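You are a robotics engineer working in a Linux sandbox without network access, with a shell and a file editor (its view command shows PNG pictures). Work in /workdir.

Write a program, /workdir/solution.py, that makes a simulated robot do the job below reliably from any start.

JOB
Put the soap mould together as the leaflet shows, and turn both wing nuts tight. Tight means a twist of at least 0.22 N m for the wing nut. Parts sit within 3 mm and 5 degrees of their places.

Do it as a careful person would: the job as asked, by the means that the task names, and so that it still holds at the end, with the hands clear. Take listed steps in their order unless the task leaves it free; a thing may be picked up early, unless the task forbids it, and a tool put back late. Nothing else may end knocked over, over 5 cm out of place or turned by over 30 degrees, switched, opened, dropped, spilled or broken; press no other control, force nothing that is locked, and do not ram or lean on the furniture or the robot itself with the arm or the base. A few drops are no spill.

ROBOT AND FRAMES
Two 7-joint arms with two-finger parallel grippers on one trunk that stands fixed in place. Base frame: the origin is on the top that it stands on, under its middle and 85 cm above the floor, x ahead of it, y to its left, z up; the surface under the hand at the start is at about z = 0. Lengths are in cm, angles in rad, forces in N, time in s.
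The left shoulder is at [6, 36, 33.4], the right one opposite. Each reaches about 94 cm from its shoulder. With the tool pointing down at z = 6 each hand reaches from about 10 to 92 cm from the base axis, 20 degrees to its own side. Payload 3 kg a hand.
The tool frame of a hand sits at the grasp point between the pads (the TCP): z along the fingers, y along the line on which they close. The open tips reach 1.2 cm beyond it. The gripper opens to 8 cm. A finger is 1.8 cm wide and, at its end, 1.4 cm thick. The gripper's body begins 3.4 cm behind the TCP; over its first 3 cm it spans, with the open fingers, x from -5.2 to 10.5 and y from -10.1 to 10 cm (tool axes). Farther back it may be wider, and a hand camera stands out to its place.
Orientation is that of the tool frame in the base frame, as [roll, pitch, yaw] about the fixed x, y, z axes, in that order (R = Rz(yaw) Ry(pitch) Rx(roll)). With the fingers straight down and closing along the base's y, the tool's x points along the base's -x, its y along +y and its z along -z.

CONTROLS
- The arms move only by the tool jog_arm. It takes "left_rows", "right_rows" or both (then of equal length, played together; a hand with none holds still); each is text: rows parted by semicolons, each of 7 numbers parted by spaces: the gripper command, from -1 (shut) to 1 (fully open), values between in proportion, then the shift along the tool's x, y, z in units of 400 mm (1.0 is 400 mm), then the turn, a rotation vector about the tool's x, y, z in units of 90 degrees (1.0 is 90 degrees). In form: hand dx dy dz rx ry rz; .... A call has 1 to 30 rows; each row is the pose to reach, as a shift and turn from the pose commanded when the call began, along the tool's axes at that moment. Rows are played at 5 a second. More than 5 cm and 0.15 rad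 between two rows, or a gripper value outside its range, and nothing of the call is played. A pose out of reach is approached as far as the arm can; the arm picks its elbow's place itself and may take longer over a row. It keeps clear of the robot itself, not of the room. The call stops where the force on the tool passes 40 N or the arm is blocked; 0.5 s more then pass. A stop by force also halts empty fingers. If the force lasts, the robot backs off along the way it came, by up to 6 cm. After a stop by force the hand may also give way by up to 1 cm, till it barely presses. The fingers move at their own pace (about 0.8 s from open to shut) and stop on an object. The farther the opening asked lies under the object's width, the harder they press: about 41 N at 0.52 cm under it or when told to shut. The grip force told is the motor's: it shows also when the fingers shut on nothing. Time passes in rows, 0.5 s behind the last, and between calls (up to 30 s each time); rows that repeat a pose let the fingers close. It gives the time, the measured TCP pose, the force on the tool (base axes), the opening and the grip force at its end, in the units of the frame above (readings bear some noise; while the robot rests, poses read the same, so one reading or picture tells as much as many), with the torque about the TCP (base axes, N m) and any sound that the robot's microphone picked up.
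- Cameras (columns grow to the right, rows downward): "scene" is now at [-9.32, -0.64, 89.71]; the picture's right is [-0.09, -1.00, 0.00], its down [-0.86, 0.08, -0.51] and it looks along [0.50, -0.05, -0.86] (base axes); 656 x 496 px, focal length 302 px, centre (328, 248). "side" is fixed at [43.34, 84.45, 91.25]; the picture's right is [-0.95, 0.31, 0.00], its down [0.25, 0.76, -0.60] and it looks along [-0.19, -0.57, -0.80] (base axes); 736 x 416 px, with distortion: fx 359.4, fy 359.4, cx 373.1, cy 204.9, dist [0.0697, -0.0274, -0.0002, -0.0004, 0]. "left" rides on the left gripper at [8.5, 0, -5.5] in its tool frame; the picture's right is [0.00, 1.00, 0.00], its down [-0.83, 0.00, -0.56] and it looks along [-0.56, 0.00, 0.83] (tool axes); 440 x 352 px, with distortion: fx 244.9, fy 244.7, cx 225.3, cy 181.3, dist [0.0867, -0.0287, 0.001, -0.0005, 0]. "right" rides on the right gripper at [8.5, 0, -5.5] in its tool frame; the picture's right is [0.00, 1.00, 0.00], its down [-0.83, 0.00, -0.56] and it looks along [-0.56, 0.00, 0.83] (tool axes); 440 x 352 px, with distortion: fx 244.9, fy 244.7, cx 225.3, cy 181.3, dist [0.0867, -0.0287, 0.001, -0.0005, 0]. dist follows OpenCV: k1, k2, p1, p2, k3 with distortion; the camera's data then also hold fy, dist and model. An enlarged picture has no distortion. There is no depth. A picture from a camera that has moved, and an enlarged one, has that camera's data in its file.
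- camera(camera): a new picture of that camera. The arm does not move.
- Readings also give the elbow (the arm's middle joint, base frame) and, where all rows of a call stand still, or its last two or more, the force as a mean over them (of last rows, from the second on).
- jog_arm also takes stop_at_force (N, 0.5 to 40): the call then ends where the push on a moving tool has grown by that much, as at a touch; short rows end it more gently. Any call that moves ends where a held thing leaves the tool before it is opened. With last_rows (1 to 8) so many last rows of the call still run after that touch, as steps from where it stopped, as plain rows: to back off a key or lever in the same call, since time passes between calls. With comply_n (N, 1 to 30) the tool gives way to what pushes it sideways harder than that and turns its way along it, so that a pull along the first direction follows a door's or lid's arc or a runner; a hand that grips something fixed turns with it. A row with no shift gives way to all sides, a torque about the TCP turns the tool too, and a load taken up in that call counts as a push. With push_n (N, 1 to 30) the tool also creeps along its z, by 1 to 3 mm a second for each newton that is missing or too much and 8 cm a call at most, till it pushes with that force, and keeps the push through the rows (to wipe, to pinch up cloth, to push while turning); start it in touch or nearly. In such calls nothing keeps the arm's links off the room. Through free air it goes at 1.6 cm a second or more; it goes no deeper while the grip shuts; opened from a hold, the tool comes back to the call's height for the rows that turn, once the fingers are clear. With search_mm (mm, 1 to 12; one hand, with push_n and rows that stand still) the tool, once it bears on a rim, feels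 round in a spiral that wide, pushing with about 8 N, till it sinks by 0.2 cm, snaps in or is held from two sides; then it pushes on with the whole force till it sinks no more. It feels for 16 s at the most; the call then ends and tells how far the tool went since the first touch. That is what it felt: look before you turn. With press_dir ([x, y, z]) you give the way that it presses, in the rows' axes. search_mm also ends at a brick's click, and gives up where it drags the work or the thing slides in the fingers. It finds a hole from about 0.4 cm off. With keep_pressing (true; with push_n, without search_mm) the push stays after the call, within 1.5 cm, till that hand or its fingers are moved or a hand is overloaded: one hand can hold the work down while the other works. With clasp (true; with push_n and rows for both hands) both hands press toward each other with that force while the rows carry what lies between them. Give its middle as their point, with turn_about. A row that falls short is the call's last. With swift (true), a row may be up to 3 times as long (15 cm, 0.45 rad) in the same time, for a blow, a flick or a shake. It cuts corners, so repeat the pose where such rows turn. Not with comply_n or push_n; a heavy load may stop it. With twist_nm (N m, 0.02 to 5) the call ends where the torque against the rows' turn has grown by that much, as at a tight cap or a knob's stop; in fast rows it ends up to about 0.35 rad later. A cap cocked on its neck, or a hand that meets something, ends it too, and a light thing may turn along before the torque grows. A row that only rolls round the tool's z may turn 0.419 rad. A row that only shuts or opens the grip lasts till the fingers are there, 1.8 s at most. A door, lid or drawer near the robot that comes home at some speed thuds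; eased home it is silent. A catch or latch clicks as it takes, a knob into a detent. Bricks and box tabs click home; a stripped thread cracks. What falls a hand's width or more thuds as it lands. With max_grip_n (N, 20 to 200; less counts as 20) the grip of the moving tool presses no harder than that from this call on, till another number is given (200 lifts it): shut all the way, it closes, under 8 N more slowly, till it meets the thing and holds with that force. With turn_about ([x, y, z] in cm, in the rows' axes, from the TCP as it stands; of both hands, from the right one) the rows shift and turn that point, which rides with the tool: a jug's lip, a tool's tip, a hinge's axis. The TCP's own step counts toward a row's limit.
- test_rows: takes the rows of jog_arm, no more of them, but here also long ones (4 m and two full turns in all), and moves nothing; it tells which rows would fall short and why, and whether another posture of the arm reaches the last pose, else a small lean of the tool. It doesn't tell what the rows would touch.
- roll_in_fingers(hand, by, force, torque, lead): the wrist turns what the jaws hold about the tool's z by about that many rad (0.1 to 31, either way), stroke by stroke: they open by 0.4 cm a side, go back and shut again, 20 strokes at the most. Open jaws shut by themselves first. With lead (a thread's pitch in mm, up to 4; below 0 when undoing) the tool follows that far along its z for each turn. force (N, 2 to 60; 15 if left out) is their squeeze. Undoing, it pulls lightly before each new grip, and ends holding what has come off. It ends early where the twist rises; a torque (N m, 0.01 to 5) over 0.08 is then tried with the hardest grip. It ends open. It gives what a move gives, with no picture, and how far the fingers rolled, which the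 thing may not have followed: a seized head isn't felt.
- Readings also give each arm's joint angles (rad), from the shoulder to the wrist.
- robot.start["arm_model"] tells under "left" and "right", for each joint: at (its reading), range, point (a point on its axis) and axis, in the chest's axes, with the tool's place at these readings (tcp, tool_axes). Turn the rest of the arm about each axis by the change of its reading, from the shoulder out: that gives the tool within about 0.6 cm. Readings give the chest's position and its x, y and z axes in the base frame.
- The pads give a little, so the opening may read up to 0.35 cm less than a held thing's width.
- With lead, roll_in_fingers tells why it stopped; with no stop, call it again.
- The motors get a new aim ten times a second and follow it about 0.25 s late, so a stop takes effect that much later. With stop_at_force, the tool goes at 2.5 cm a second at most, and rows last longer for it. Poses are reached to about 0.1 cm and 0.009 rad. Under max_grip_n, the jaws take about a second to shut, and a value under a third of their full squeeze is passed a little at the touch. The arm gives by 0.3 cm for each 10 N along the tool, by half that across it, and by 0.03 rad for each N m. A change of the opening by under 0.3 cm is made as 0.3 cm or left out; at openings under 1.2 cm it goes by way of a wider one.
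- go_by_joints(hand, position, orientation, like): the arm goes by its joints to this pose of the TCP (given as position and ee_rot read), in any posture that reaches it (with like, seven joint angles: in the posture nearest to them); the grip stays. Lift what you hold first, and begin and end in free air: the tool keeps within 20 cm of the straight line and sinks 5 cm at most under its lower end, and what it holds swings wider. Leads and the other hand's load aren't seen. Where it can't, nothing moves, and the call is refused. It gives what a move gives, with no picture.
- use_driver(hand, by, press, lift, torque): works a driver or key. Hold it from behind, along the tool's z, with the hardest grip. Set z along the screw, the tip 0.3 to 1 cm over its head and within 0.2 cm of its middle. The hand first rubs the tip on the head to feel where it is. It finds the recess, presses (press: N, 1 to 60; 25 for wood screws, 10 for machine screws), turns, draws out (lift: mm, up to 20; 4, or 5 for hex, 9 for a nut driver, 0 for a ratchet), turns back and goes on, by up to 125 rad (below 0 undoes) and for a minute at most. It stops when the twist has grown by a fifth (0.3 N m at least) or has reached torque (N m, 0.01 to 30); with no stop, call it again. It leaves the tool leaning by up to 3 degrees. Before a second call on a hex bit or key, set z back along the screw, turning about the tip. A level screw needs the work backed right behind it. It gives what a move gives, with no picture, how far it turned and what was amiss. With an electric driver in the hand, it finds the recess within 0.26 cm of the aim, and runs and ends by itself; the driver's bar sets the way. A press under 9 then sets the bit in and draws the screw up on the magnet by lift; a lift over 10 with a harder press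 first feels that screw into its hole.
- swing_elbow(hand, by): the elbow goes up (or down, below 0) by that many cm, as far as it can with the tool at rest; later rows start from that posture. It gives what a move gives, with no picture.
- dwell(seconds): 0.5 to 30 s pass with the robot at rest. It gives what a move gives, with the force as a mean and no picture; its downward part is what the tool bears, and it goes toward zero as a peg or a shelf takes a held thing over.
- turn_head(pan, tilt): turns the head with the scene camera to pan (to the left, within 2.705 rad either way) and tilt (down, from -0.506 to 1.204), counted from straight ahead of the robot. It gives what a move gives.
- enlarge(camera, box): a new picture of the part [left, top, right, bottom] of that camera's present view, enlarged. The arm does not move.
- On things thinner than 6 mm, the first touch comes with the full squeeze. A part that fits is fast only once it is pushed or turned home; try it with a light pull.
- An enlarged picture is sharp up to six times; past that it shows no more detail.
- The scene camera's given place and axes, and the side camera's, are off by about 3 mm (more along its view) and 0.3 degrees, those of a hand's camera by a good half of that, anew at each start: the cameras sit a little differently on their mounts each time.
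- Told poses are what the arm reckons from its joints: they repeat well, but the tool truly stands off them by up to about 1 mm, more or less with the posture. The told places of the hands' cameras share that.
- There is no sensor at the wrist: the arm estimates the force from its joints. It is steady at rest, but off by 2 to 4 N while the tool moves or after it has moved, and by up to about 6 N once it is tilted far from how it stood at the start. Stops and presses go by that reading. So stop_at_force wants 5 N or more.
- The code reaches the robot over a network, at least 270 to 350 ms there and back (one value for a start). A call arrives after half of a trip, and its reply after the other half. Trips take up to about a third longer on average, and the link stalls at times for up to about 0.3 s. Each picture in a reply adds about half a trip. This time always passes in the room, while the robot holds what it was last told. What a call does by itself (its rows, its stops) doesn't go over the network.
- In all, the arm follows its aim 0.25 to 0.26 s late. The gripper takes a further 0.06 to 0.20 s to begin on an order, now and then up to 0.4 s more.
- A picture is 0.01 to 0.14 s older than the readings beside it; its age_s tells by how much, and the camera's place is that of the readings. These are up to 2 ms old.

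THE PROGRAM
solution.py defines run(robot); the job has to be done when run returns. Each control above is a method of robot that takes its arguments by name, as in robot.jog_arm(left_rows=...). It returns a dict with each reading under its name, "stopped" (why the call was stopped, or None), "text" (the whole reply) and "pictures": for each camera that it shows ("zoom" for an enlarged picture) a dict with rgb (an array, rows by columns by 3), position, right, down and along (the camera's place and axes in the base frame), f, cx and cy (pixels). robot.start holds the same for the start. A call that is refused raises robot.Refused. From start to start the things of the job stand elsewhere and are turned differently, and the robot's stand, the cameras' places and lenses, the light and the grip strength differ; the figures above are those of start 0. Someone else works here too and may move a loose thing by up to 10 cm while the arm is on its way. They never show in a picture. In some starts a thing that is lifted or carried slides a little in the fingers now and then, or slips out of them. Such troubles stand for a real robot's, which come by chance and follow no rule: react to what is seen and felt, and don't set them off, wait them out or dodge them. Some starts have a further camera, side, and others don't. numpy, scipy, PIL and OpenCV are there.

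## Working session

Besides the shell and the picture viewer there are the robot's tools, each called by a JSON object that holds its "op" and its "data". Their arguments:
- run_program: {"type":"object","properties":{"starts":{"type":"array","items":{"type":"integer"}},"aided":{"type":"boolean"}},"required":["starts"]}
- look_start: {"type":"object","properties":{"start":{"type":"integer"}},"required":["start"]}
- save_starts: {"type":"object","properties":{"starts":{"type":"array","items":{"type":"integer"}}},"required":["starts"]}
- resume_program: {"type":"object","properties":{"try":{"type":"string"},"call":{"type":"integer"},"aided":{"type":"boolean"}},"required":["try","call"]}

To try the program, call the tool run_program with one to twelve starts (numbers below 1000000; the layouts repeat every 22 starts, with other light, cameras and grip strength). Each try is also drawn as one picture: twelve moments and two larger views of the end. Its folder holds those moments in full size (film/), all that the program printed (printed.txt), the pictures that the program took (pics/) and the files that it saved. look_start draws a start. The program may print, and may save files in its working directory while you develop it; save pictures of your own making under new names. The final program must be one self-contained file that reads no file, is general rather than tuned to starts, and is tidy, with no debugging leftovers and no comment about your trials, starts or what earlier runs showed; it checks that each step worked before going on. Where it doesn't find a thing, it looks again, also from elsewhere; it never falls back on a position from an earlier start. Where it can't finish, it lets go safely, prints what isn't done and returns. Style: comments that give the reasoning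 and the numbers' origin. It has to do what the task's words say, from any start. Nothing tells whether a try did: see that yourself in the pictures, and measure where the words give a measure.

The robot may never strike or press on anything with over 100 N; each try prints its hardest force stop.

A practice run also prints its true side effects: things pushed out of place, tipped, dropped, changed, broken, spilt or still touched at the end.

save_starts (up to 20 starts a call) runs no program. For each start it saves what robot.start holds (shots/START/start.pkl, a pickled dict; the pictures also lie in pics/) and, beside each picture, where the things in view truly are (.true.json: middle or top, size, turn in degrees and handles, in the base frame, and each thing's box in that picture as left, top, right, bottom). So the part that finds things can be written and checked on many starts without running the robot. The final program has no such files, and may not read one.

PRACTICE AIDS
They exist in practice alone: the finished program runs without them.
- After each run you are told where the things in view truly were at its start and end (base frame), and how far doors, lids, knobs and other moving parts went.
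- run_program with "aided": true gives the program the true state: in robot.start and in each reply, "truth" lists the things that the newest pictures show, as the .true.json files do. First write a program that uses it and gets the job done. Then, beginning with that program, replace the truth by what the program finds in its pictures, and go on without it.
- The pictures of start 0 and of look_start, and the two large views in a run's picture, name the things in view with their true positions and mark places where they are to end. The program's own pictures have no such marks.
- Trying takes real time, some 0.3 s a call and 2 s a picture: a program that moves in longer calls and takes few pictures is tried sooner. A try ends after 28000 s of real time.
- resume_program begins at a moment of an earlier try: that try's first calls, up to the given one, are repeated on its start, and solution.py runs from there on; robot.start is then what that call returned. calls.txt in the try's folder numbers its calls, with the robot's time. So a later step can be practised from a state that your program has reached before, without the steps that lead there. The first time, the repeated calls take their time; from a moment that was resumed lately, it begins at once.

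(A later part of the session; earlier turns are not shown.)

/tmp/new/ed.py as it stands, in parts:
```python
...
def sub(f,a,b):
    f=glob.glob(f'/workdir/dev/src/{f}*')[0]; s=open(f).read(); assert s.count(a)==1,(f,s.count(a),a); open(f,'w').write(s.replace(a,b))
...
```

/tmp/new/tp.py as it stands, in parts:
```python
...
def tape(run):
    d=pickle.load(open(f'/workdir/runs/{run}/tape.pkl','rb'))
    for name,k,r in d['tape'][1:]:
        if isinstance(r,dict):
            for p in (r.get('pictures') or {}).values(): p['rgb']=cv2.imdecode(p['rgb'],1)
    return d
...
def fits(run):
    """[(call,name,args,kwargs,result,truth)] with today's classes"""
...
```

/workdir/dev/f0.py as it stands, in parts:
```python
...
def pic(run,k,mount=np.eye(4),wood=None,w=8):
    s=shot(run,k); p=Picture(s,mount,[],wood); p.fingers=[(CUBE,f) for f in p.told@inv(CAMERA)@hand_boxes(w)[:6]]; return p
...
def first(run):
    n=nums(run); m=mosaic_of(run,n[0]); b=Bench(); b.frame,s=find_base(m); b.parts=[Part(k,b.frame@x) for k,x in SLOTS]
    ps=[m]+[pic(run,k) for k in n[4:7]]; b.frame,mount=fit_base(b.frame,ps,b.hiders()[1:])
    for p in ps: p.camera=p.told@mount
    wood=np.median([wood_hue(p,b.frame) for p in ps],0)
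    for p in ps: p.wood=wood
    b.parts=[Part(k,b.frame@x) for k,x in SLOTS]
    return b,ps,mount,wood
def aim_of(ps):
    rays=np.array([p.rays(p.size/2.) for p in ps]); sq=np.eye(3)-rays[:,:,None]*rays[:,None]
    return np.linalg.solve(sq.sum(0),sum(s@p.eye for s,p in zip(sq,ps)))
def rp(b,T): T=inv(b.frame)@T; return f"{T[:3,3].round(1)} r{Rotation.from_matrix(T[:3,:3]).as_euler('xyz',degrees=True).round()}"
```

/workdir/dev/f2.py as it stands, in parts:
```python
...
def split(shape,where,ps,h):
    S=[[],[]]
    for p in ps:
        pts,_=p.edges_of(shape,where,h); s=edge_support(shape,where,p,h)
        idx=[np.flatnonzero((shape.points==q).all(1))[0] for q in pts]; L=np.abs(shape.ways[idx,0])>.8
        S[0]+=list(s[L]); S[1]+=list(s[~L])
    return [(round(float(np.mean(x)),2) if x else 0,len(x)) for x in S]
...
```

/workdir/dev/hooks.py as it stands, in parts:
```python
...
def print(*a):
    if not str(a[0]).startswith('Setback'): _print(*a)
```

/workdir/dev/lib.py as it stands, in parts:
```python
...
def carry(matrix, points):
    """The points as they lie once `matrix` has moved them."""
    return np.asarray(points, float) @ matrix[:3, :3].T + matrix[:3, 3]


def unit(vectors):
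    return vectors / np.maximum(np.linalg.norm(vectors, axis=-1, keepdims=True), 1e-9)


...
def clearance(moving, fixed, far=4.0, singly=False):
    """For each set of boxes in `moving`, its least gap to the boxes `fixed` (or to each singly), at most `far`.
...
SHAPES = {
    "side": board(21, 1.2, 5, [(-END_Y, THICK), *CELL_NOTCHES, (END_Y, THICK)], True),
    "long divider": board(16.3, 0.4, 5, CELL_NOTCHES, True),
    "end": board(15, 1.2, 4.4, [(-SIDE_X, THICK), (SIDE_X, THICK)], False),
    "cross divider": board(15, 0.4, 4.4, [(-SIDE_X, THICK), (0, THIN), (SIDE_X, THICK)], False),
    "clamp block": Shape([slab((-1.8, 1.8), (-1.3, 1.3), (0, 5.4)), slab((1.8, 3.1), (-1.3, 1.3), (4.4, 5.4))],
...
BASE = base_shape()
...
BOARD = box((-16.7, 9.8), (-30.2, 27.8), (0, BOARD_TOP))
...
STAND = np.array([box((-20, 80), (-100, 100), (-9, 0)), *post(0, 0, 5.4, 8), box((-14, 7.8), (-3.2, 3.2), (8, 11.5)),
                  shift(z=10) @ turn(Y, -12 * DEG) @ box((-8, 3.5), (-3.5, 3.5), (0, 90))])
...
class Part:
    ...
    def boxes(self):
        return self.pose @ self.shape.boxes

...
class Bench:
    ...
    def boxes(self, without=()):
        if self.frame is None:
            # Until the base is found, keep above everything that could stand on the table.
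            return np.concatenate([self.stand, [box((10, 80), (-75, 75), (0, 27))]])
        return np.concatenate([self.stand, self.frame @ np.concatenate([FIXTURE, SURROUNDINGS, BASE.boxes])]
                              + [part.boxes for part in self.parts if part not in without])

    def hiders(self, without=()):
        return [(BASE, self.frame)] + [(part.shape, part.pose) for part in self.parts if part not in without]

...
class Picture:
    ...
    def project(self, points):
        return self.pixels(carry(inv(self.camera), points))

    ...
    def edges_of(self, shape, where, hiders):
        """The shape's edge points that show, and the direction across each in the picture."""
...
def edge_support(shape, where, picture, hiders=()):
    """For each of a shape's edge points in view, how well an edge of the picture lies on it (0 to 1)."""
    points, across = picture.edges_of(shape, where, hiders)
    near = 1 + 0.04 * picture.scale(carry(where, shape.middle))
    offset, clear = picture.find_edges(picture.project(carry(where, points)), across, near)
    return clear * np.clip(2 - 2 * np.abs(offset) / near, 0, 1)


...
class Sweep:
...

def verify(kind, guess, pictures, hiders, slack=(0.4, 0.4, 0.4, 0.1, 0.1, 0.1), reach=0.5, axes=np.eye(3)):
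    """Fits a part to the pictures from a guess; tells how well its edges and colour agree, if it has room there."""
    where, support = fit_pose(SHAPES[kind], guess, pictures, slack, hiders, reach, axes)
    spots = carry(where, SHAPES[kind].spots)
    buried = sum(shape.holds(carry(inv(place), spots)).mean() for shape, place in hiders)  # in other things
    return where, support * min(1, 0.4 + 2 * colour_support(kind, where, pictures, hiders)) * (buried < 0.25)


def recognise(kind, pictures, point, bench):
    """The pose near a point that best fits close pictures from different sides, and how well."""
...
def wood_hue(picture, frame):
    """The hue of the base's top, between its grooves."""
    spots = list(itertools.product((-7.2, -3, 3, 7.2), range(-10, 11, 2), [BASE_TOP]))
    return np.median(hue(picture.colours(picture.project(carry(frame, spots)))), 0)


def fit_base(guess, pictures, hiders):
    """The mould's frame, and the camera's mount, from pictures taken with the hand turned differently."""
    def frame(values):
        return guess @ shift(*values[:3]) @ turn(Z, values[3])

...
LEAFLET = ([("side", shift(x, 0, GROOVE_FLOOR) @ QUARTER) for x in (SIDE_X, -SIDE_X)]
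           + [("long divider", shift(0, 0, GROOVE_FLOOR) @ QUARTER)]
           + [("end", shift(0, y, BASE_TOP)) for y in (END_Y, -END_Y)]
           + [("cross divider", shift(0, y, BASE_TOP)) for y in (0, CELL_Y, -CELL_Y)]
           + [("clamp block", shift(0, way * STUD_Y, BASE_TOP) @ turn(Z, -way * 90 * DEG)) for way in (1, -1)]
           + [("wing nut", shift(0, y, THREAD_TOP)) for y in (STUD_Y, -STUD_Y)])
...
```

```bash
cd /workdir && for f in dev/f0.py dev/f1.py dev/f2.py dev/f3.py; do echo "=== $f"; cat $f; done; cat dev/src/30_vision*; cat dev/py; cat dev/ed.py
```

```text
=== dev/f0.py
"""pictures of a clean run"""
from tp import *
import json
def shot(run,k):
    f=f'/workdir/runs/{run}/pics/{k:03d}_zoom'; return dict(json.load(open(f+'.json')),rgb=cv2.imread(f+'.png')[:,:,::-1].copy())
def nums(run): return sorted(int(os.path.basename(f).split('_')[0]) for f in glob.glob(f'/workdir/runs/{run}/pics/*_zoom.png'))
def pic(run,k,mount=np.eye(4),wood=None,w=8):
    s=shot(run,k); p=Picture(s,mount,[],wood); p.fingers=[(CUBE,f) for f in p.told@inv(CAMERA)@hand_boxes(w)[:6]]; return p
def mosaic_of(run,k,mount=np.eye(4),wood=None):
    lens=json.load(open(f'/workdir/runs/{run}/pics/000_left.json')); size=np.array([440,352])
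    whole={"rgb":np.zeros((*2*size[::-1],3),np.uint8),**{n:2*lens[n] for n in("f","cx","cy")}}
    for j in range(4):
        t=shot(run,k+j); r=whole['f']/t['f']; o=[whole[n]-.5-r*(t[n]-.5) for n in('cx','cy')]
        cv2.warpAffine(t['rgb'],np.c_[r*np.eye(2),o],(2*size).tolist(),whole['rgb'],cv2.INTER_LINEAR,cv2.BORDER_TRANSPARENT)
    p=Picture({**t,**whole},mount,[],wood); p.fingers=[(CUBE,f) for f in p.told@inv(CAMERA)@hand_boxes(8)[:6]]; return p
def first(run):
    n=nums(run); m=mosaic_of(run,n[0]); b=Bench(); b.frame,s=find_base(m); b.parts=[Part(k,b.frame@x) for k,x in SLOTS]
    ps=[m]+[pic(run,k) for k in n[4:7]]; b.frame,mount=fit_base(b.frame,ps,b.hiders()[1:])
    for p in ps: p.camera=p.told@mount
    wood=np.median([wood_hue(p,b.frame) for p in ps],0)
    for p in ps: p.wood=wood
    b.parts=[Part(k,b.frame@x) for k,x in SLOTS]
    return b,ps,mount,wood
def aim_of(ps):
    rays=np.array([p.rays(p.size/2.) for p in ps]); sq=np.eye(3)-rays[:,:,None]*rays[:,None]
    return np.linalg.solve(sq.sum(0),sum(s@p.eye for s,p in zip(sq,ps)))
def rp(b,T): T=inv(b.frame)@T; return f"{T[:3,3].round(1)} r{Rotation.from_matrix(T[:3,:3]).as_euler('xyz',degrees=True).round()}"
=== dev/f1.py
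from f0 import *
play=(0.3,0.05,0.02,0.02,0.005,0.005)
for run in sys.argv[1:]:
    b,ps,mount,wood=first(run)
    print(run,b.frame[:2,3].round(1),[round(float(verify(p.kind,p.pose,ps[:1],b.hiders((p,)),play,.3)[1]),2) for p in b.parts],flush=True)
=== dev/f2.py
from f0 import *
def split(shape,where,ps,h):
    S=[[],[]]
    for p in ps:
        pts,_=p.edges_of(shape,where,h); s=edge_support(shape,where,p,h)
        idx=[np.flatnonzero((shape.points==q).all(1))[0] for q in pts]; L=np.abs(shape.ways[idx,0])>.8
        S[0]+=list(s[L]); S[1]+=list(s[~L])
    return [(round(float(np.mean(x)),2) if x else 0,len(x)) for x in S]
if __name__=='__main__':
    run='051_start178'; b,ps,ml,wl=first(run)
    pr=[pic(run,k) for k in (62,64,67)]; _,mr=fit_base(b.frame,pr,b.hiders()[1:])
    for p in pr: p.camera=p.told@mr
    wr=np.median([wood_hue(p,b.frame) for p in pr],0)
    b.parts.pop(2); ims=[]
    for ks,side in (((69,71),'r'),((83,85),'l'),((88,90),'l'),((93,95),'l'),((106,108),'l'),((110,113),'l'),((123,125),'r'),((161,163),'l'),((174,176),'r'),((183,185),'r'),((187,189),'r'),((197,199),'l'),((201,204),'l')):
        if ks[0]==161: b.parts[0].pose=b.frame@LEAFLET[0][1]
        P=[pic(run,k,*((ml,wl) if side=='l' else (mr,wr))) for k in ks]; pt=aim_of(P)
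        w,s=recognise('side',P,pt,b); sh=SHAPES['side']; h=b.hiders()
        print(ks,'aim',(pt-b.frame[:3,3]).round(1),f'{s:.2f}',rp(b,w),split(sh,w,P,h),'clear',round(float(clearance(w@sh.boxes,b.boxes())),2),flush=True)
        if s>.4: ims+=[overlay(p,[(sh,w,h)],1) for p in P]
    grid(ims[:12],4)
=== dev/f3.py
from f2 import *
for run in sys.argv[1:]:
    if not os.path.exists(f'/workdir/runs/{run}/tape.pkl'): continue
    try: F=fits(run)
    except Exception as e: print(run,'ERR',e); continue
    for f in F:
        if f.name!='recognise' or f.f[4][1]<.38: continue
        kind,P,pt,b=f.a; w,s=f.r; sh=SHAPES[kind]
        c=float(clearance(w@sh.boxes,np.r_[STAND[:1],b.frame@[BOARD,BASE.boxes[0]]]))
        if sh.size>10: print(run,f.n,kind,f'{s:.2f}',rp(b,w),split(sh,w,P,b.hiders()),f'{c:.2f}',flush=True)
        elif c<-.35 or s<.55: print('  small',run,f.n,kind,f'{s:.2f}',rp(b,w),f'{c:.2f}',flush=True)
# ----------------------------------------------------------------------------
# Pictures, and fitting a shape's edges to them
# ----------------------------------------------------------------------------

CUBE = Shape([slab((-1, 1), (-1, 1), (-1, 1))], 1)
# Hue is told as log(red / green) and log(blue / green), less those of the base's wood, which takes
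# out the camera's cast. For each kind: its hue in light, in shade, and the spread about that line.
HUES = {"side": ((0, 0), (0.17, -0.33), 0.04), "long divider": ((-0.22, 0.33), (-0.07, 0.11), 0.04),
        "end": ((0.13, -0.02), (0.16, -0.14), 0.04), "cross divider": ((-0.8, 0.72), (-0.5, 0.53), 0.1),
        "clamp block": ((0.09, 0.1), (0.16, 0), 0.04), "wing nut": ((-0.24, 0.32), (-0.12, 0.22), 0.035)}


def hue(rgb):
    logs = np.log(rgb + 3)
    return logs[..., ::2] - logs[..., 1:2]


class Picture:
    """An enlarged picture of a hand's camera; these have no distortion."""

    def __init__(self, shot, mount, fingers, wood=None):
        self.told = pose(shot["position"], Rotation.from_matrix(
            np.c_[shot["right"], shot["down"], shot["along"]]).as_matrix())
        self.camera = self.told @ mount
        self.focal, self.centre = shot["f"], np.array([shot["cx"], shot["cy"]]) - 0.5
        self.rgb = cv2.GaussianBlur(np.asarray(shot["rgb"], np.float32), (0, 0), 0.7)
        self.size = np.array(self.rgb.shape[1::-1])
        self.fingers = [(CUBE, finger) for finger in fingers]
        self.wood = wood

    @property
    def eye(self):
        return self.camera[:3, 3]

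    def pixels(self, local):
        """Where points given in the camera's own frame show."""
        return self.focal * local[..., :2] / np.maximum(local[..., 2:], 0.5) + self.centre

    def project(self, points):
        return self.pixels(carry(inv(self.camera), points))

    def rays(self, pixels):
        return unit(np.insert((pixels - self.centre) / self.focal, 2, 1, axis=-1)) @ self.camera[:3, :3].T

    def scale(self, point):
        """Pixels for a cm at a point."""
        return self.focal / max(carry(inv(self.camera), point)[2], 5)

    def shows(self, pixels):
        return ((pixels > 3) & (pixels < self.size - 4)).all(-1)

    def colours(self, pixels):
        if not pixels.size:
            return np.zeros((*pixels.shape[:-1], 3))
        flat = pixels.reshape(len(pixels), -1, 2).astype(np.float32)
        found = cv2.remap(self.rgb, flat, None, cv2.INTER_LINEAR, borderMode=cv2.BORDER_REPLICATE)
        return found.reshape(*pixels.shape[:-1], 3)

    def likeness(self, kind, rgb):
        """How much some colours are like those of a kind of part (0 to 1)."""
        lit, shaded, spread_ = map(np.array, HUES[kind])
        off, way = hue(rgb) - self.wood - lit, shaded - lit
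        off -= np.clip(off @ way / (way @ way), 0, 1)[..., None] * way
        return np.exp(-0.5 * (off ** 2).sum(-1) / spread_ ** 2)

    def sees(self, points, hiders):
        """Which points are in the picture and behind none of `hiders`, pairs of shape and pose."""
        seen = self.shows(self.project(points))
        for shape, where in [*hiders, *self.fingers]:
            back = np.linalg.inv(where)
            seen[seen] = ~shape.hides(carry(back, points[seen]), carry(back, self.eye))
        return seen

    def edges_of(self, shape, where, hiders):
        """The shape's edge points that show, and the direction across each in the picture."""
        facing = (shape.faces * (carry(inv(where), self.eye) - shape.points)[:, None]).sum(2) > 0
        index = np.flatnonzero(~shape.smooth | (facing[:, 0] != facing[:, 1]))
        index = index[self.sees(carry(where, shape.points[index]), [(shape, where), *hiders])]
        points = shape.points[index]
        along = unit(self.project(carry(where, points + 0.01 * shape.ways[index])) - self.project(carry(where, points)))
        return points, along[:, ::-1] * (-1, 1)

    def find_edges(self, pixels, across, reach):
        """How far across from each pixel the likeliest edge lies, and how clear it is (0 to 1)."""
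        steps = np.arange(-np.ceil(reach) - 2, np.ceil(reach) + 3)
        aside = np.array([-2, 0, 2])[:, None, None] * (across[:, ::-1] * (-1, 1))[:, None, None]
        profile = self.colours(pixels[:, None, None] + aside + steps[:, None] * across[:, None, None]).mean(1)
        # Contrast counts against the brightness, so that edges in shade weigh the same.
        slope = np.linalg.norm(profile[:, 2:] - profile[:, :-2], axis=2) / (profile.mean((1, 2))[:, None] + 25)
        before, peak, after = slope[:, :-2], slope[:, 1:-1], slope[:, 2:]
        offset = steps[2:-2] + np.clip(0.5 * (after - before) / np.maximum(2 * peak - before - after, 1e-6), -1, 1)
        clear = np.where((peak >= before) & (peak > after), np.clip((peak - 0.04) / (peak + 0.04), 0, 1), 0)
        best = np.arange(len(pixels)), (clear / (1 + (1.5 * offset / reach) ** 2)).argmax(1)
        return offset[best], clear[best]


def fit_edges(shape, pictures, seen_from, slack, hiders=(), reach=0.3):
    """Finds the values that lay a shape's edges on those in the pictures.

    `seen_from(values)` gives the shape's pose in each camera's frame; `slack` is how far each value
    may be expected to lie from zero, and `reach` how many cm the edges may be off at first.
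    """
    slack = np.asarray(slack, float)
    values = np.zeros(len(slack))
    for narrow in (1, 0.6, 0.35, 0.2, 0.1):
        matches = []
        for picture, local in zip(pictures, seen_from(values)):
            where = picture.camera @ local
            scale = picture.scale(carry(where, shape.middle))
            points, across = picture.edges_of(shape, where, hiders)
            pixels, span = picture.pixels(carry(local, points)), max(2.0, narrow * reach * scale)
            offset, clear = picture.find_edges(pixels, across, span)
            # Neighbours on an edge err together: a picture counts for 30 points at most.
            trust = clear / (0.4 + 0.01 * scale) ** 2 * min(1, 30 / max(len(points), 1))
            matches.append((points, across, (pixels * across).sum(1) + offset, trust, np.full(len(points), span / 3)))

        def misses(values):
            return np.concatenate([
                (picture.pixels(carry(local, points)) * across).sum(1) - found
                for picture, local, (points, across, found, _, _) in zip(pictures, seen_from(values), matches)])

        trust, tolerance = (np.concatenate([match[k] for match in matches]) for k in (3, 4))
        for loosen in (3, 1.5, 1):
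            miss = misses(values)
            slopes = np.array([misses(values + 1e-4 * step) - miss for step in np.eye(len(values))]) / 1e-4
            weighted = slopes * trust / (1 + (miss / (loosen * tolerance)) ** 2)
            values = values - np.linalg.solve(weighted @ slopes.T + np.diag(slack ** -2),
                                              weighted @ miss + values / slack ** 2)
    return values


def fit_pose(shape, guess, pictures, slack, hiders=(), reach=0.3, axes=np.eye(3)):
    """The pose near `guess` that fits the pictures, and how well they support it (0 to 1).

    `slack` is how far the guess may be off, along and about `axes`.
    """
    pivot = pose(carry(guess, shape.middle), axes)

    def placed(values):
        return pivot @ from_step(values[:6]) @ inv(pivot) @ guess

    # The arm stands up to 1 mm off, differently from one place to the next. The newest picture
    # rules, as the hand acts from there; the older ones may shift a little.
    def seen_from(values):
        shifts = np.r_[values[6:], 0, 0].reshape(-1, 2)
        return [shift(*moved) @ inv(picture.camera) @ placed(values) for picture, moved in zip(pictures, shifts)]

    values = fit_edges(shape, pictures, seen_from, [*slack] + [0.06] * (2 * len(pictures) - 2), hiders, reach)
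    support = np.concatenate([edge_support(shape, picture.camera @ local, picture, hiders)
                              for picture, local in zip(pictures, seen_from(values))])
    return placed(values), support.sum() / max(len(support), 20)


def edge_support(shape, where, picture, hiders=()):
    """For each of a shape's edge points in view, how well an edge of the picture lies on it (0 to 1)."""
    points, across = picture.edges_of(shape, where, hiders)
    near = 1 + 0.04 * picture.scale(carry(where, shape.middle))
    offset, clear = picture.find_edges(picture.project(carry(where, points)), across, near)
    return clear * np.clip(2 - 2 * np.abs(offset) / near, 0, 1)


#!/bin/bash
cat /workdir/dev/src/*.py > /workdir/dev/lib.py
PYTHONPATH=/workdir/dev:$PYTHONPATH python "$@"
import glob
def sub(f,a,b):
    f=glob.glob(f'/workdir/dev/src/{f}*')[0]; s=open(f).read(); assert s.count(a)==1,(f,s.count(a),a); open(f,'w').write(s.replace(a,b))
def cut(f,a,b,new):
    """replace from the start of a up to the start of b (None: end of file)"""
    f=glob.glob(f'/workdir/dev/src/{f}*')[0]; s=open(f).read(); assert s.count(a)==1,(f,s.count(a),a); i=s.index(a); j=len(s) if b is None else s.index(b,i); open(f,'w').write(s[:i]+new+s[j:])
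```

```bash
cd /workdir && cat dev/src/00_head* dev/src/25_bench* && grep -n "def at_rest" -A32 dev/src/*.py | cut -d- -f3- | head -60; cat dev/tp.py; grep -n "recognise(" dev/src/*.py
```

```text
"""Puts the soap mould together as its leaflet shows, and turns both wing nuts tight.

The leaflet's order: two sides, the long divider, two ends, three cross dividers, two clamp
blocks, two wing nuts.

All is measured with the hands' cameras, by laying the edges of known shapes on those in enlarged
pictures: first the base, then each part before it is taken, in the fingers, and in its seat.
A part that no hand can bring straight in is stood up on the floor or handed to the other arm;
one that lies in a tight corner is first lifted or drawn out into the open. A check that fails
raises a Setback: the hands are emptied, the part is looked for, and the step is planned anew.
"""

import collections
import contextlib
import functools
import itertools
import random

import cv2
import numpy as np
from scipy.spatial.transform import Rotation


# ----------------------------------------------------------------------------
# What takes up room
# ----------------------------------------------------------------------------

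# In the frame of the mould: the board that the base is cleated to, and the bars of its two racks.
BOARD = box((-16.7, 9.8), (-30.2, 27.8), (0, BOARD_TOP))
FIXTURE = np.array(
    [BOARD, box((-9.1, 9.1), (-9.2, 9.2), (0, 2.3)), box((-4.8, 4.8), (-14.5, 14.5), (0, 2.3))]
    + [box((x - 0.7, x + 0.7), (16.2, 27.2), (0, 2.4)) for x in (-9.95, 3.05)]
    + [box((x - 0.7, x + 0.7), (-29.8, -15.2), (0, 2.4)) for x in (-4.6, 1.7)])
# The slots of the racks, where the boards are kept standing.
SLOTS = [(kind, shift(x, y, 1.2)) for x, slots in (
    (-3.42, [("side", 17.73), ("long divider", 21.66), ("side", 25.58)]),
    (-1.44, [("end", -16.89), ("end", -20.19), ("cross divider", -23.11), ("cross divider", -25.81),
             ("cross divider", -28.52)])) for kind, y in slots]
# What stands round the board, each with about 0.5 cm to spare.
SURROUNDINGS = np.array([
    box((-4.8, 7.5), (-47, -35.6), (0, 17.1)), box((-3.1, 5.7), (-47, -36.6), (0, 21.7)),  # flaker
    box((-12.5, -4), (-45, -39.4), (0, 16)), box((-7, -4), (-45, -37.5), (0, 5.5)),  # its crank and its drawer
    box((-5, 7.5), (-47, -34.5), (0, 0.8)),  # its foot
    shift(0.4) @ turn(Y, 27 * DEG) @ box((0, 15), (28, 75), (0, 31.5)), box((13.5, 40), (28, 75), (0, 32)),  # leaflet
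    box((13, 22), (13.5, 21.7), (0, 24.5)), box((10.9, 13), (14.5, 19.5), (14.5, 24.5)),  # spray bottle and its nozzle
    box((18.5, 40), (-8, 28), (0, 26.5)),  # pressure sprayer
    box((11.8, 16.5), (-22, -10), (0, 5.6)),  # batteries
    box((19, 40), (-47, 28), (0, 8)), box((-25, 1), (38, 75), (0, 8)),  # trays and other small things
    box((30, 40), (-90, 90), (0, 70))])  # wall
# The air over the mould's cells and over the racks. What slips from the fingers there may fall out of their reach.
PITS = np.array([box((-6, 6), (-8.5, 8.5), (0, 99)),
                 box((-4, 40), (-60, -16.7), (0, 99)), box((-9.2, 40), (17.7, 60), (0, 99))])
# In the robot's frame: the table, and the foot, the plate and the tube of the mast.
STAND = np.array([box((-20, 80), (-100, 100), (-9, 0)), *post(0, 0, 5.4, 8), box((-14, 7.8), (-3.2, 3.2), (8, 11.5)),
                  shift(z=10) @ turn(Y, -12 * DEG) @ box((-8, 3.5), (-3.5, 3.5), (0, 90))])
OPEN_AIR = np.array([30.0, 0, 30])  # between the arms and over the board: room to turn the hand

# The hand in the tool's frame: body, cable box, camera and its stalk, wrist.
CAMERA = pose((8.5, 0, -5.5), unit(np.array([(0, 1, 0), (-0.83, 0, -0.56), (-0.56, 0, 0.83)])).T)
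HAND = [box((-2.3, 2.3), (-10.3, 10.3), (-11, -3.3)), box((-5.5, -2), (-2.1, 2.1), (-8.3, -4)),
        CAMERA @ box((-2.2, 2.2), (-1.75, 1.75), (-2.5, 0.4)), box((2, 8), (-1.5, 1.5), (-10.5, -6.5)),
        box((-3, 3), (-9.5, 9.5), (-17, -11)), box((-5, 5), (-5, 5), (-29, -11))]
# A finger, from its pad outward. Behind the pad its back slopes out by 0.75 cm for each cm.
FINGER = np.array([box((-0.9, 0.9), (0, 1.4), (-2, 1.2)), box((-1.1, 1.1), (0, 2.7), (-3.3, -2)),
                   pose((0, 1.3, -1.2), [(1, 0, 0), (0, 0.7, -0.6), (0, 0, 0.8)])])


def hand_boxes(opening):
    """The six boxes of the fingers, then those of the rest of the hand."""
    finger = shift(y=opening / 2) @ FINGER
    return np.concatenate([finger, turn(Z, np.pi) @ finger, HAND])


@functools.cache
def assembly(seats):
    """The base with boards in their seats as one shape. Each seat is a kind and six numbers."""
    return Shape(BASE.prisms + [carry(from_step(np.array(seat)), each) for kind, *seat in seats
                                for each in SHAPES[kind].prisms], 0.6)


class Part:
    """One part of the kit and where it was last known to be."""

    def __init__(self, kind, where):
        self.kind, self.shape, self.pose = kind, SHAPES[kind], where
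        self.is_board = self.shape.size > 10
        self.visited = []  # the poses it has been taken from
        self.seat = None  # its place in the mould, once it is there
        self.tight = False

    @property
    def boxes(self):
        return self.pose @ self.shape.boxes

    @property
    def middle(self):
        return carry(self.pose, self.shape.middle)


class Bench:
    """The mould's frame and the parts found so far."""

    def __init__(self):
        self.frame = None
        self.parts = []
        self.stand = STAND

    def boxes(self, without=()):
        if self.frame is None:
            # Until the base is found, keep above everything that could stand on the table.
            return np.concatenate([self.stand, [box((10, 80), (-75, 75), (0, 27))]])
        return np.concatenate([self.stand, self.frame @ np.concatenate([FIXTURE, SURROUNDINGS, BASE.boxes])]
                              + [part.boxes for part in self.parts if part not in without])

    def hiders(self, without=()):
        return [(BASE, self.frame)] + [(part.shape, part.pose) for part in self.parts if part not in without]

    def seated(self):
        return [part for part in self.parts if part.seat is not None]

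    def floor(self, points):
        """Height of the board or the table at some points."""
        inside = np.abs(carry(np.linalg.inv(self.frame @ BOARD), points)[..., :2]).max(-1) < 1
        return np.where(inside, BOARD_TOP, 0.0)

    def laid(self, shape, where):
        """A pose, raised or lowered till a thing of that shape touches the floor."""
        corners = carry(where, shape.corners)
        return lifted(where, (self.floor(corners) - corners[:, 2]).max())


dev/src/60_plans.py:278:def at_rest(bench, part, where):
    """A measured pose, set right if the part lies on the floor: the pictures are up to 3 mm and 5 degrees off."""
    for ideal in [where] if part.is_board else [settled(part, where), where]:
        laid = bench.laid(part.shape, ideal)
        if np.less(gap(laid, where), (0.35, 6 * DEG)).all():
            return laid
    return where


def with_carry(part, targets):
    """Adds the cost of the way to each target: a part is better not carried far."""
    return [(cost + 0.03 * np.linalg.norm(where[:3, 3] - part.middle), where) for cost, where in targets]


def plan_detour(arms, part, seat):
    """To a place from which a block or a nut goes on better, and not to one where it has been. Or None."""
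    targets, unwanted = stopovers(arms, part, seat), part.visited + [part.pose]
    for _ in range(8):
        targets = [(cost, where) for cost, where in targets
                   if all(np.greater(gap(where, each), (3, 0.4)).any() for each in unwanted)]
        plan = plan_move(arms, part, with_carry(part, targets), STEEPEST)
        if plan is None:
            return None
        # The lattice is rough: make sure of the move after this one.
        promised = next(cost for cost, where in targets if np.array_equal(where, plan.target))
        now, part.pose = part.pose, settled(part, plan.target)
        onward = plan_move(arms, part, seat_poses(arms[0].bench, part.kind, seat)
                           + [target for target in targets if target[0] < promised - STOPOVER], STEEPEST)
        part.pose = now
        if onward and onward.cost < promised + 3:
            return plan
        unwanted = [plan.target]
    return None
from ds import *
def tape(run):
    d=pickle.load(open(f'/workdir/runs/{run}/tape.pkl','rb'))
    for name,k,r in d['tape'][1:]:
        if isinstance(r,dict):
            for p in (r.get('pictures') or {}).values(): p['rgb']=cv2.imdecode(p['rgb'],1)
    return d
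class Refused(Exception): pass
class End(BaseException): pass
class Replay:
    Refused=Refused
    def __init__(s,d): s.t=d['tape']; s.start=s.t[0][2]; s.i=0
    def __getattr__(s,name):
        def call(**k):
            s.i+=1
            if s.i>=len(s.t) or s.t[s.i][0]!=name: raise End(f'{s.i} {name} {k}')
            r=s.t[s.i][2]
            if isinstance(r,str): raise Refused(r)
            return r
        return call
def job_at(run,call):
    """a Job with the state saved at that call and the readings of then"""
    d=tape(run); job=Job(Replay(d)); s=pickle.loads(d['states'][call]); n=d['resume'][0] if d['resume'] else 0
    for i,(name,k,r) in enumerate(d['tape'][1:]):
        if n>=call: break
        if isinstance(r,dict):
            n+=1; job.left.robot.i=i+1
            if name not in('enlarge','camera','test_rows'): job.left.readings.update(r)
    job.bench.frame=s['frame']
    for q in s['parts']:
        p=Part(q['kind'],q['pose']); p.__dict__.update(q); job.bench.parts.append(p)
    for a in job.arms: a.__dict__.update(s['arms'][a.side])
    return job
import os,lib
def fits(run):
    """[(call,name,args,kwargs,result,truth)] with today's classes"""
    d=pickle.load(open(f'/workdir/runs/{run}/tape.pkl','rb')); cache={}
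    def back(x):
        if isinstance(x,dict):
            if 'PIC' in x:
                p=Picture.__new__(Picture); p.__dict__.update(x['v']); p.fingers=[(CUBE,f) for f in p.fingers]
                if x['PIC'] not in cache: cache[x['PIC']]=cv2.imdecode(d['pics'][x['PIC']],1).astype(np.float32)
                p.rgb=cache[x['PIC']]; return p
            if 'SHAPE' in x: n=x['SHAPE']; return assembly(n) if isinstance(n,tuple) else SHAPES.get(n) or getattr(lib,n)
            if 'BENCH' in x:
                b=Bench(); b.frame,b.stand,ps=x['BENCH']
                for q in ps: p=Part(q['kind'],q['pose']); p.__dict__.update(q); b.parts.append(p)
                return b
        return [back(y) for y in x] if isinstance(x,list) else x
    class F:
        def __init__(s,f): s.n,s.name,s.f,s.truth=f[0],f[1],f,f[5]
        a=property(lambda s: back(s.f[2])); k=property(lambda s:{n:back(v) for n,v in s.f[3].items()}); r=property(lambda s: back(s.f[4]))
    return [F(f) for f in d['fits']]
def overlay(p,items,k=1.5):
    k=k if p.size[0]<500 else k/2
    im=cv2.resize(bgr(p),None,fx=k,fy=k,interpolation=cv2.INTER_CUBIC)
    for j,(shape,where,h) in enumerate(items):
        pts,ac=p.edges_of(shape,where,h); s=edge_support(shape,where,p,h)
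        for (u,v),g in zip((p.project(carry(where,pts))+.5)*k-.5,s):
            cv2.circle(im,(int(round(u*16)),int(round(v*16))),14,[(0,255,0),(255,255,0)][j%2] if g>.2 else (0,0,255),-1,cv2.LINE_AA,4)
    return im
dev/src/35_search.py:150:def recognise(kind, pictures, point, bench):
dev/src/80_job.py:84:            where, support = recognise(part.kind, pictures, part.middle, bench)
```

```bash
cd /workdir && cat > /tmp/edit.py <<'EOF'
from ed import *
sub('35','''def verify(kind, guess,''','''def cross_support(shape, where, pictures, hiders):
    """How well the edges show that run across a board's length: its ends and its notches (0 to 1)."""
    support = []
    for picture in pictures:
        points, across = picture.edges_of(shape, where, hiders)
        along = unit(picture.project(carry(where, points + 0.01 * X)) - picture.project(carry(where, points)))
        support += list(edge_support(shape, where, picture, hiders)[np.abs((along * across).sum(1)) > 0.5])
    return sum(support) / max(len(support), 10)


def verify(kind, guess,''')
EOF
PYTHONPATH=dev:$PYTHONPATH python /tmp/edit.py
cat > dev/f4.py <<'EOF'
from f2 import *
run='051_start178'; b,ps,ml,wl=first(run)
pr=[pic(run,k) for k in (62,64,67)]; _,mr=fit_base(b.frame,pr,b.hiders()[1:])
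for p in pr: p.camera=p.told@mr
wr=np.median([wood_hue(p,b.frame) for p in pr],0)
b.parts.pop(2); ims=[]
for ks,side in (((69,71),'r'),((83,85),'l'),((88,90),'l'),((93,95),'l'),((106,108),'l'),((110,113),'l'),((123,125),'r'),((161,163),'l'),((174,176),'r'),((183,185),'r'),((187,189),'r'),((197,199),'l'),((201,204),'l')):
    if ks[0]==161: b.parts[0].pose=b.frame@LEAFLET[0][1]
    P=[pic(run,k,*((ml,wl) if side=='l' else (mr,wr))) for k in ks]; pt=aim_of(P)
    w,s=recognise('side',P,pt,b); sh=SHAPES['side']; h=b.hiders()
    c=float(clearance(w@sh.boxes,np.r_[STAND[:1],b.frame@[BOARD,BASE.boxes[0]]]))
    print(ks,'aim',(pt-b.frame[:3,3]).round(1),f'{s:.2f}',rp(b,w),split(sh,w,P,h),f'cross {cross_support(sh,w,P,h):.2f} clear {c:.2f}',flush=True)
EOF
cat > dev/f5.py <<'EOF'
from f2 import *
for run in sys.argv[1:]:
    if not os.path.exists(f'/workdir/runs/{run}/tape.pkl'): continue
    try: F=fits(run)
    except Exception as e: print(run,'ERR',e); continue
    for f in F:
        if f.name!='recognise' or f.f[4][1]<.44: continue
        kind,P,pt,b=f.a; w,s=f.r; sh=SHAPES[kind]
        c=float(clearance(w@sh.boxes,np.r_[STAND[:1],b.frame@[BOARD,BASE.boxes[0]]]))
        if sh.size>10: print(run,f.n,kind,f'{s:.2f}',rp(b,w),split(sh,w,P,b.hiders())[1],f'cross {cross_support(sh,w,P,b.hiders()):.2f} clear {c:.2f}',flush=True)
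EOF
(time dev/py dev/f4.py) 2>&1 | tail -20
ls runs/*/tape.pkl | wc -l
```

```text
(69, 71) aim [ 5.8 -1.5  3.1] 0.28 [ 2.  -1.4  8.5] r[143. -20. 103.] [(0.12, 237), (0.23, 112)] cross 0.27 clear -1.81
(83, 85) aim [-7.8 -0.5  2. ] 0.29 [-5.3 -0.1  3.9] r[129.   5. -92.] [(0.4, 238), (0.11, 142)] cross 0.11 clear -1.81
(88, 90) aim [-5.7 -5.1  4.3] 0.26 [-6.2 -3.3  2.7] r[35.  0. 90.] [(0.4, 232), (0.13, 260)] cross 0.10 clear -0.37
(93, 95) aim [-6.5  6.7  5.8] 0.32 [-5.9  3.5  7.6] r[166.  14. -94.] [(0.38, 192), (0.1, 77)] cross 0.14 clear -1.47
(106, 108) aim [140.8 330.5 748.4] 0.00 [-79.  -52.1  93.3] r[ 90.   0. -90.] [(0, 0), (0, 0)] cross 0.00 clear 4.00
(110, 113) aim [-6.3 -9.6 23.5] 0.25 [-8.1 -9.7 21.8] r[123.  16.  70.] [(0.62, 20), (0, 0)] cross 0.00 clear 4.00
(123, 125) aim [-8.  -0.7 -3.5] 0.15 [-5.7  0.4  5.2] r[165. -14. -97.] [(0.17, 178), (0.09, 45)] cross 0.08 clear -3.98
(161, 163) aim [-6.7  0.6 -2. ] 0.53 [-8.2 -0.3  2.2] r[163.   1.  90.] [(0.74, 164), (0.27, 126)] cross 0.19 clear -3.02
(174, 176) aim [-9.5  0.6 -0.4] 0.59 [-5.8  0.2  2.5] r[144.  -1. -90.] [(0.43, 201), (0.17, 19)] cross 0.17 clear -2.93
(183, 185) aim [-7.8  0.2 -3. ] 0.64 [-8.7  0.4  2.5] r[162.  -0.  90.] [(0.48, 208), (0.12, 70)] cross 0.17 clear -2.73
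(187, 189) aim [-6.4 -0.4  0.3] 0.17 [-4.7  0.5  1.2] r[ 90.   4. -89.] [(0.43, 90), (0.13, 127)] cross 0.13 clear -2.51
(197, 199) aim [-7.6 -0.2  1.7] 0.19 [-7.2  1.   5.1] r[180.   0. -99.] [(0.19, 189), (0.19, 49)] cross 0.19 clear -2.59
(201, 204) aim [-5.8 -5.1  4.4] 0.25 [-2.8 -3.8  6.3] r[147.   6. -85.] [(0.32, 228), (0.12, 129)] cross 0.12 clear -1.90

real	0m9.891s
user	0m11.601s
sys	0m0.128s
119
```

```bash
cd /workdir && R=$(ls runs/*/tape.pkl | cut -d/ -f2 | awk -F_ '$1>=33'); time dev/py dev/f5.py $R > /tmp/f5.txt 2>&1; wc -l /tmp/f5.txt; awk '{for(i=1;i<=NF;i++) if($i=="cross" && $(i+2)=="clear") print $(i+1), $0}' /tmp/f5.txt | sort -n | cut -d' ' -f2- | head -40
```

```text
53 /tmp/f5.txt
037_start93 83 side 0.79 [-10.5   0.4   8.1] r[161.  -1.  90.] (0.79, 62) cross 0.03 clear 0.75
037_start95 116 long divider 0.61 [ 1.5 -0.4  2.6] r[ 30.  -3. -92.] (0.32, 133) cross 0.20 clear -0.66
037_start93 117 side 0.50 [-4.9  0.4  6.9] r[145.  -0. -90.] (0.25, 142) cross 0.22 clear -0.29
037_start93 100 side 0.46 [-5.4  0.9  6.4] r[144.  -1. -90.] (0.25, 136) cross 0.24 clear -0.64
044_start156 88 side 0.59 [-5.3 -1.5  6.4] r[153.  12. -95.] (0.43, 52) cross 0.26 clear -1.39
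037_start93 121 side 0.50 [-10.2  -0.5   7.1] r[159. -15.  96.] (0.54, 92) cross 0.27 clear -1.21
034_start53 151 end 0.75 [ -1.6 -20.1   1.3] r[-0. -0.  0.] (0.4, 79) cross 0.40 clear 0.34
033_start37 58 side 0.55 [ 4.5 -1.5  2.6] r[ 0.  0. 90.] (0.44, 252) cross 0.44 clear -0.17
039_start23 19 end 0.70 [-11.8 -29.1   0.9] r[ 0.  0. 92.] (0.44, 85) cross 0.44 clear -0.02
033_start43 205 cross divider 0.75 [ -2.2 -26.    1.4] r[   1.   -0. -180.] (0.45, 112) cross 0.45 clear 0.41
034_start51 18 end 0.74 [-12.2 -27.9   1. ] r[ 0.  0. 94.] (0.45, 85) cross 0.45 clear 0.02
037_start95 18 end 0.67 [-12.2 -27.9   0.9] r[ 0.  0. 94.] (0.46, 85) cross 0.46 clear -0.02
040_start45 19 end 0.70 [-11.7 -29.1   1. ] r[ 0.  0. 92.] (0.46, 86) cross 0.46 clear 0.03
033_start43 221 cross divider 0.76 [ -2.8 -26.    1.3] r[  1.  -0. 180.] (0.5, 112) cross 0.50 clear 0.41
034_start53 18 end 0.79 [ -7.  -16.8   1.1] r[ -0.   2. 179.] (0.5, 79) cross 0.50 clear -0.02
037_start89 19 end 0.73 [-11.7 -29.1   0.9] r[ 0.  0. 92.] (0.52, 85) cross 0.52 clear 0.02
047_start9 18 end 0.77 [ -7.  -16.8   1.1] r[ -0.   2. 179.] (0.54, 81) cross 0.54 clear -0.02
036_start85 77 side 0.69 [-3.6 25.7  1.2] r[  0.  -0. 180.] (0.55, 262) cross 0.55 clear 0.25
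037_start97 18 end 0.82 [ -7.  -16.9   1.2] r[  0.   2. 179.] (0.55, 79) cross 0.55 clear 0.09
042_start141 18 end 0.82 [ -7.  -16.8   1.2] r[  0.   2. 179.] (0.55, 81) cross 0.55 clear 0.00
044_start152 18 end 0.69 [-12.2 -27.1   0.9] r[ 0.  0. 98.] (0.57, 86) cross 0.57 clear 0.02
044_start155 98 long divider 0.70 [-3.5 21.7  1.2] r[-0. -0.  0.] (0.57, 146) cross 0.57 clear 0.33
037_start93 227 long divider 0.74 [-3.5 21.8  1.3] r[12.  0. -0.] (0.58, 146) cross 0.58 clear 0.33
036_start86 104 long divider 0.72 [-4.  21.7  1.3] r[ 0.  0. -0.] (0.59, 146) cross 0.59 clear 0.35
037_start97 61 side 0.69 [-4.5 17.7  1.2] r[   0.   -0. -180.] (0.59, 268) cross 0.59 clear 0.27
034_start64 18 end 0.70 [-12.2 -27.1   1. ] r[ -0.  -0. -82.] (0.62, 86) cross 0.62 clear 0.03
044_start156 172 side 0.73 [-3.5 25.6  1.1] r[0. 0. 0.] (0.61, 258) cross 0.62 clear 0.18
036_start83 167 cross divider 0.79 [ -2.3 -23.2   1.3] r[-1.  0. -0.] (0.63, 104) cross 0.63 clear 0.37
036_start86 18 end 0.64 [-12.2 -27.1   0.9] r[ 1.  0. 98.] (0.63, 85) cross 0.63 clear 0.02
037_start101 19 end 0.69 [-17.6 -20.    0.8] r[ -0.   6. 174.] (0.63, 90) cross 0.63 clear -0.08
039_start86 18 end 0.63 [-12.2 -27.2   0.9] r[ -1.  -0. -82.] (0.63, 86) cross 0.63 clear 0.03
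043_start144 193 cross divider 0.77 [ -1.1 -22.9   1.3] r[   0.   -0. -179.] (0.63, 108) cross 0.63 clear 0.39
040_start108 18 end 0.68 [-12.2 -27.1   1. ] r[ -0.  -0. -82.] (0.65, 86) cross 0.65 clear 0.07
037_start100 19 end 0.73 [-12.3 -22.7   0.9] r[ 0.  0. 88.] (0.66, 78) cross 0.66 clear -0.03
040_start133 18 end 0.68 [-11.7 -29.1   0.9] r[ -0.   0. -88.] (0.66, 80) cross 0.66 clear -0.02
043_start145 19 end 0.71 [-17.7 -20.    0.8] r[ -0.   6. 175.] (0.67, 88) cross 0.66 clear -0.06
033_start42 18 end 0.70 [-12.2 -27.1   1. ] r[ 1.  0. 98.] (0.67, 86) cross 0.67 clear 0.02
037_start93 189 side 0.78 [-2.8 23.6  2.2] r[   0.   -0. -172.] (0.71, 235) cross 0.67 clear 1.25
037_start93 193 side 0.76 [-2.8 23.6  2.2] r[   0.   -0. -172.] (0.69, 219) cross 0.67 clear 1.25
033_start23 18 end 0.73 [-11.7 -29.2   0.9] r[ -0.  -0. -88.] (0.68, 80) cross 0.68 clear -0.02
real	0m8.624s
user	0m6.727s
sys	0m1.629s
```

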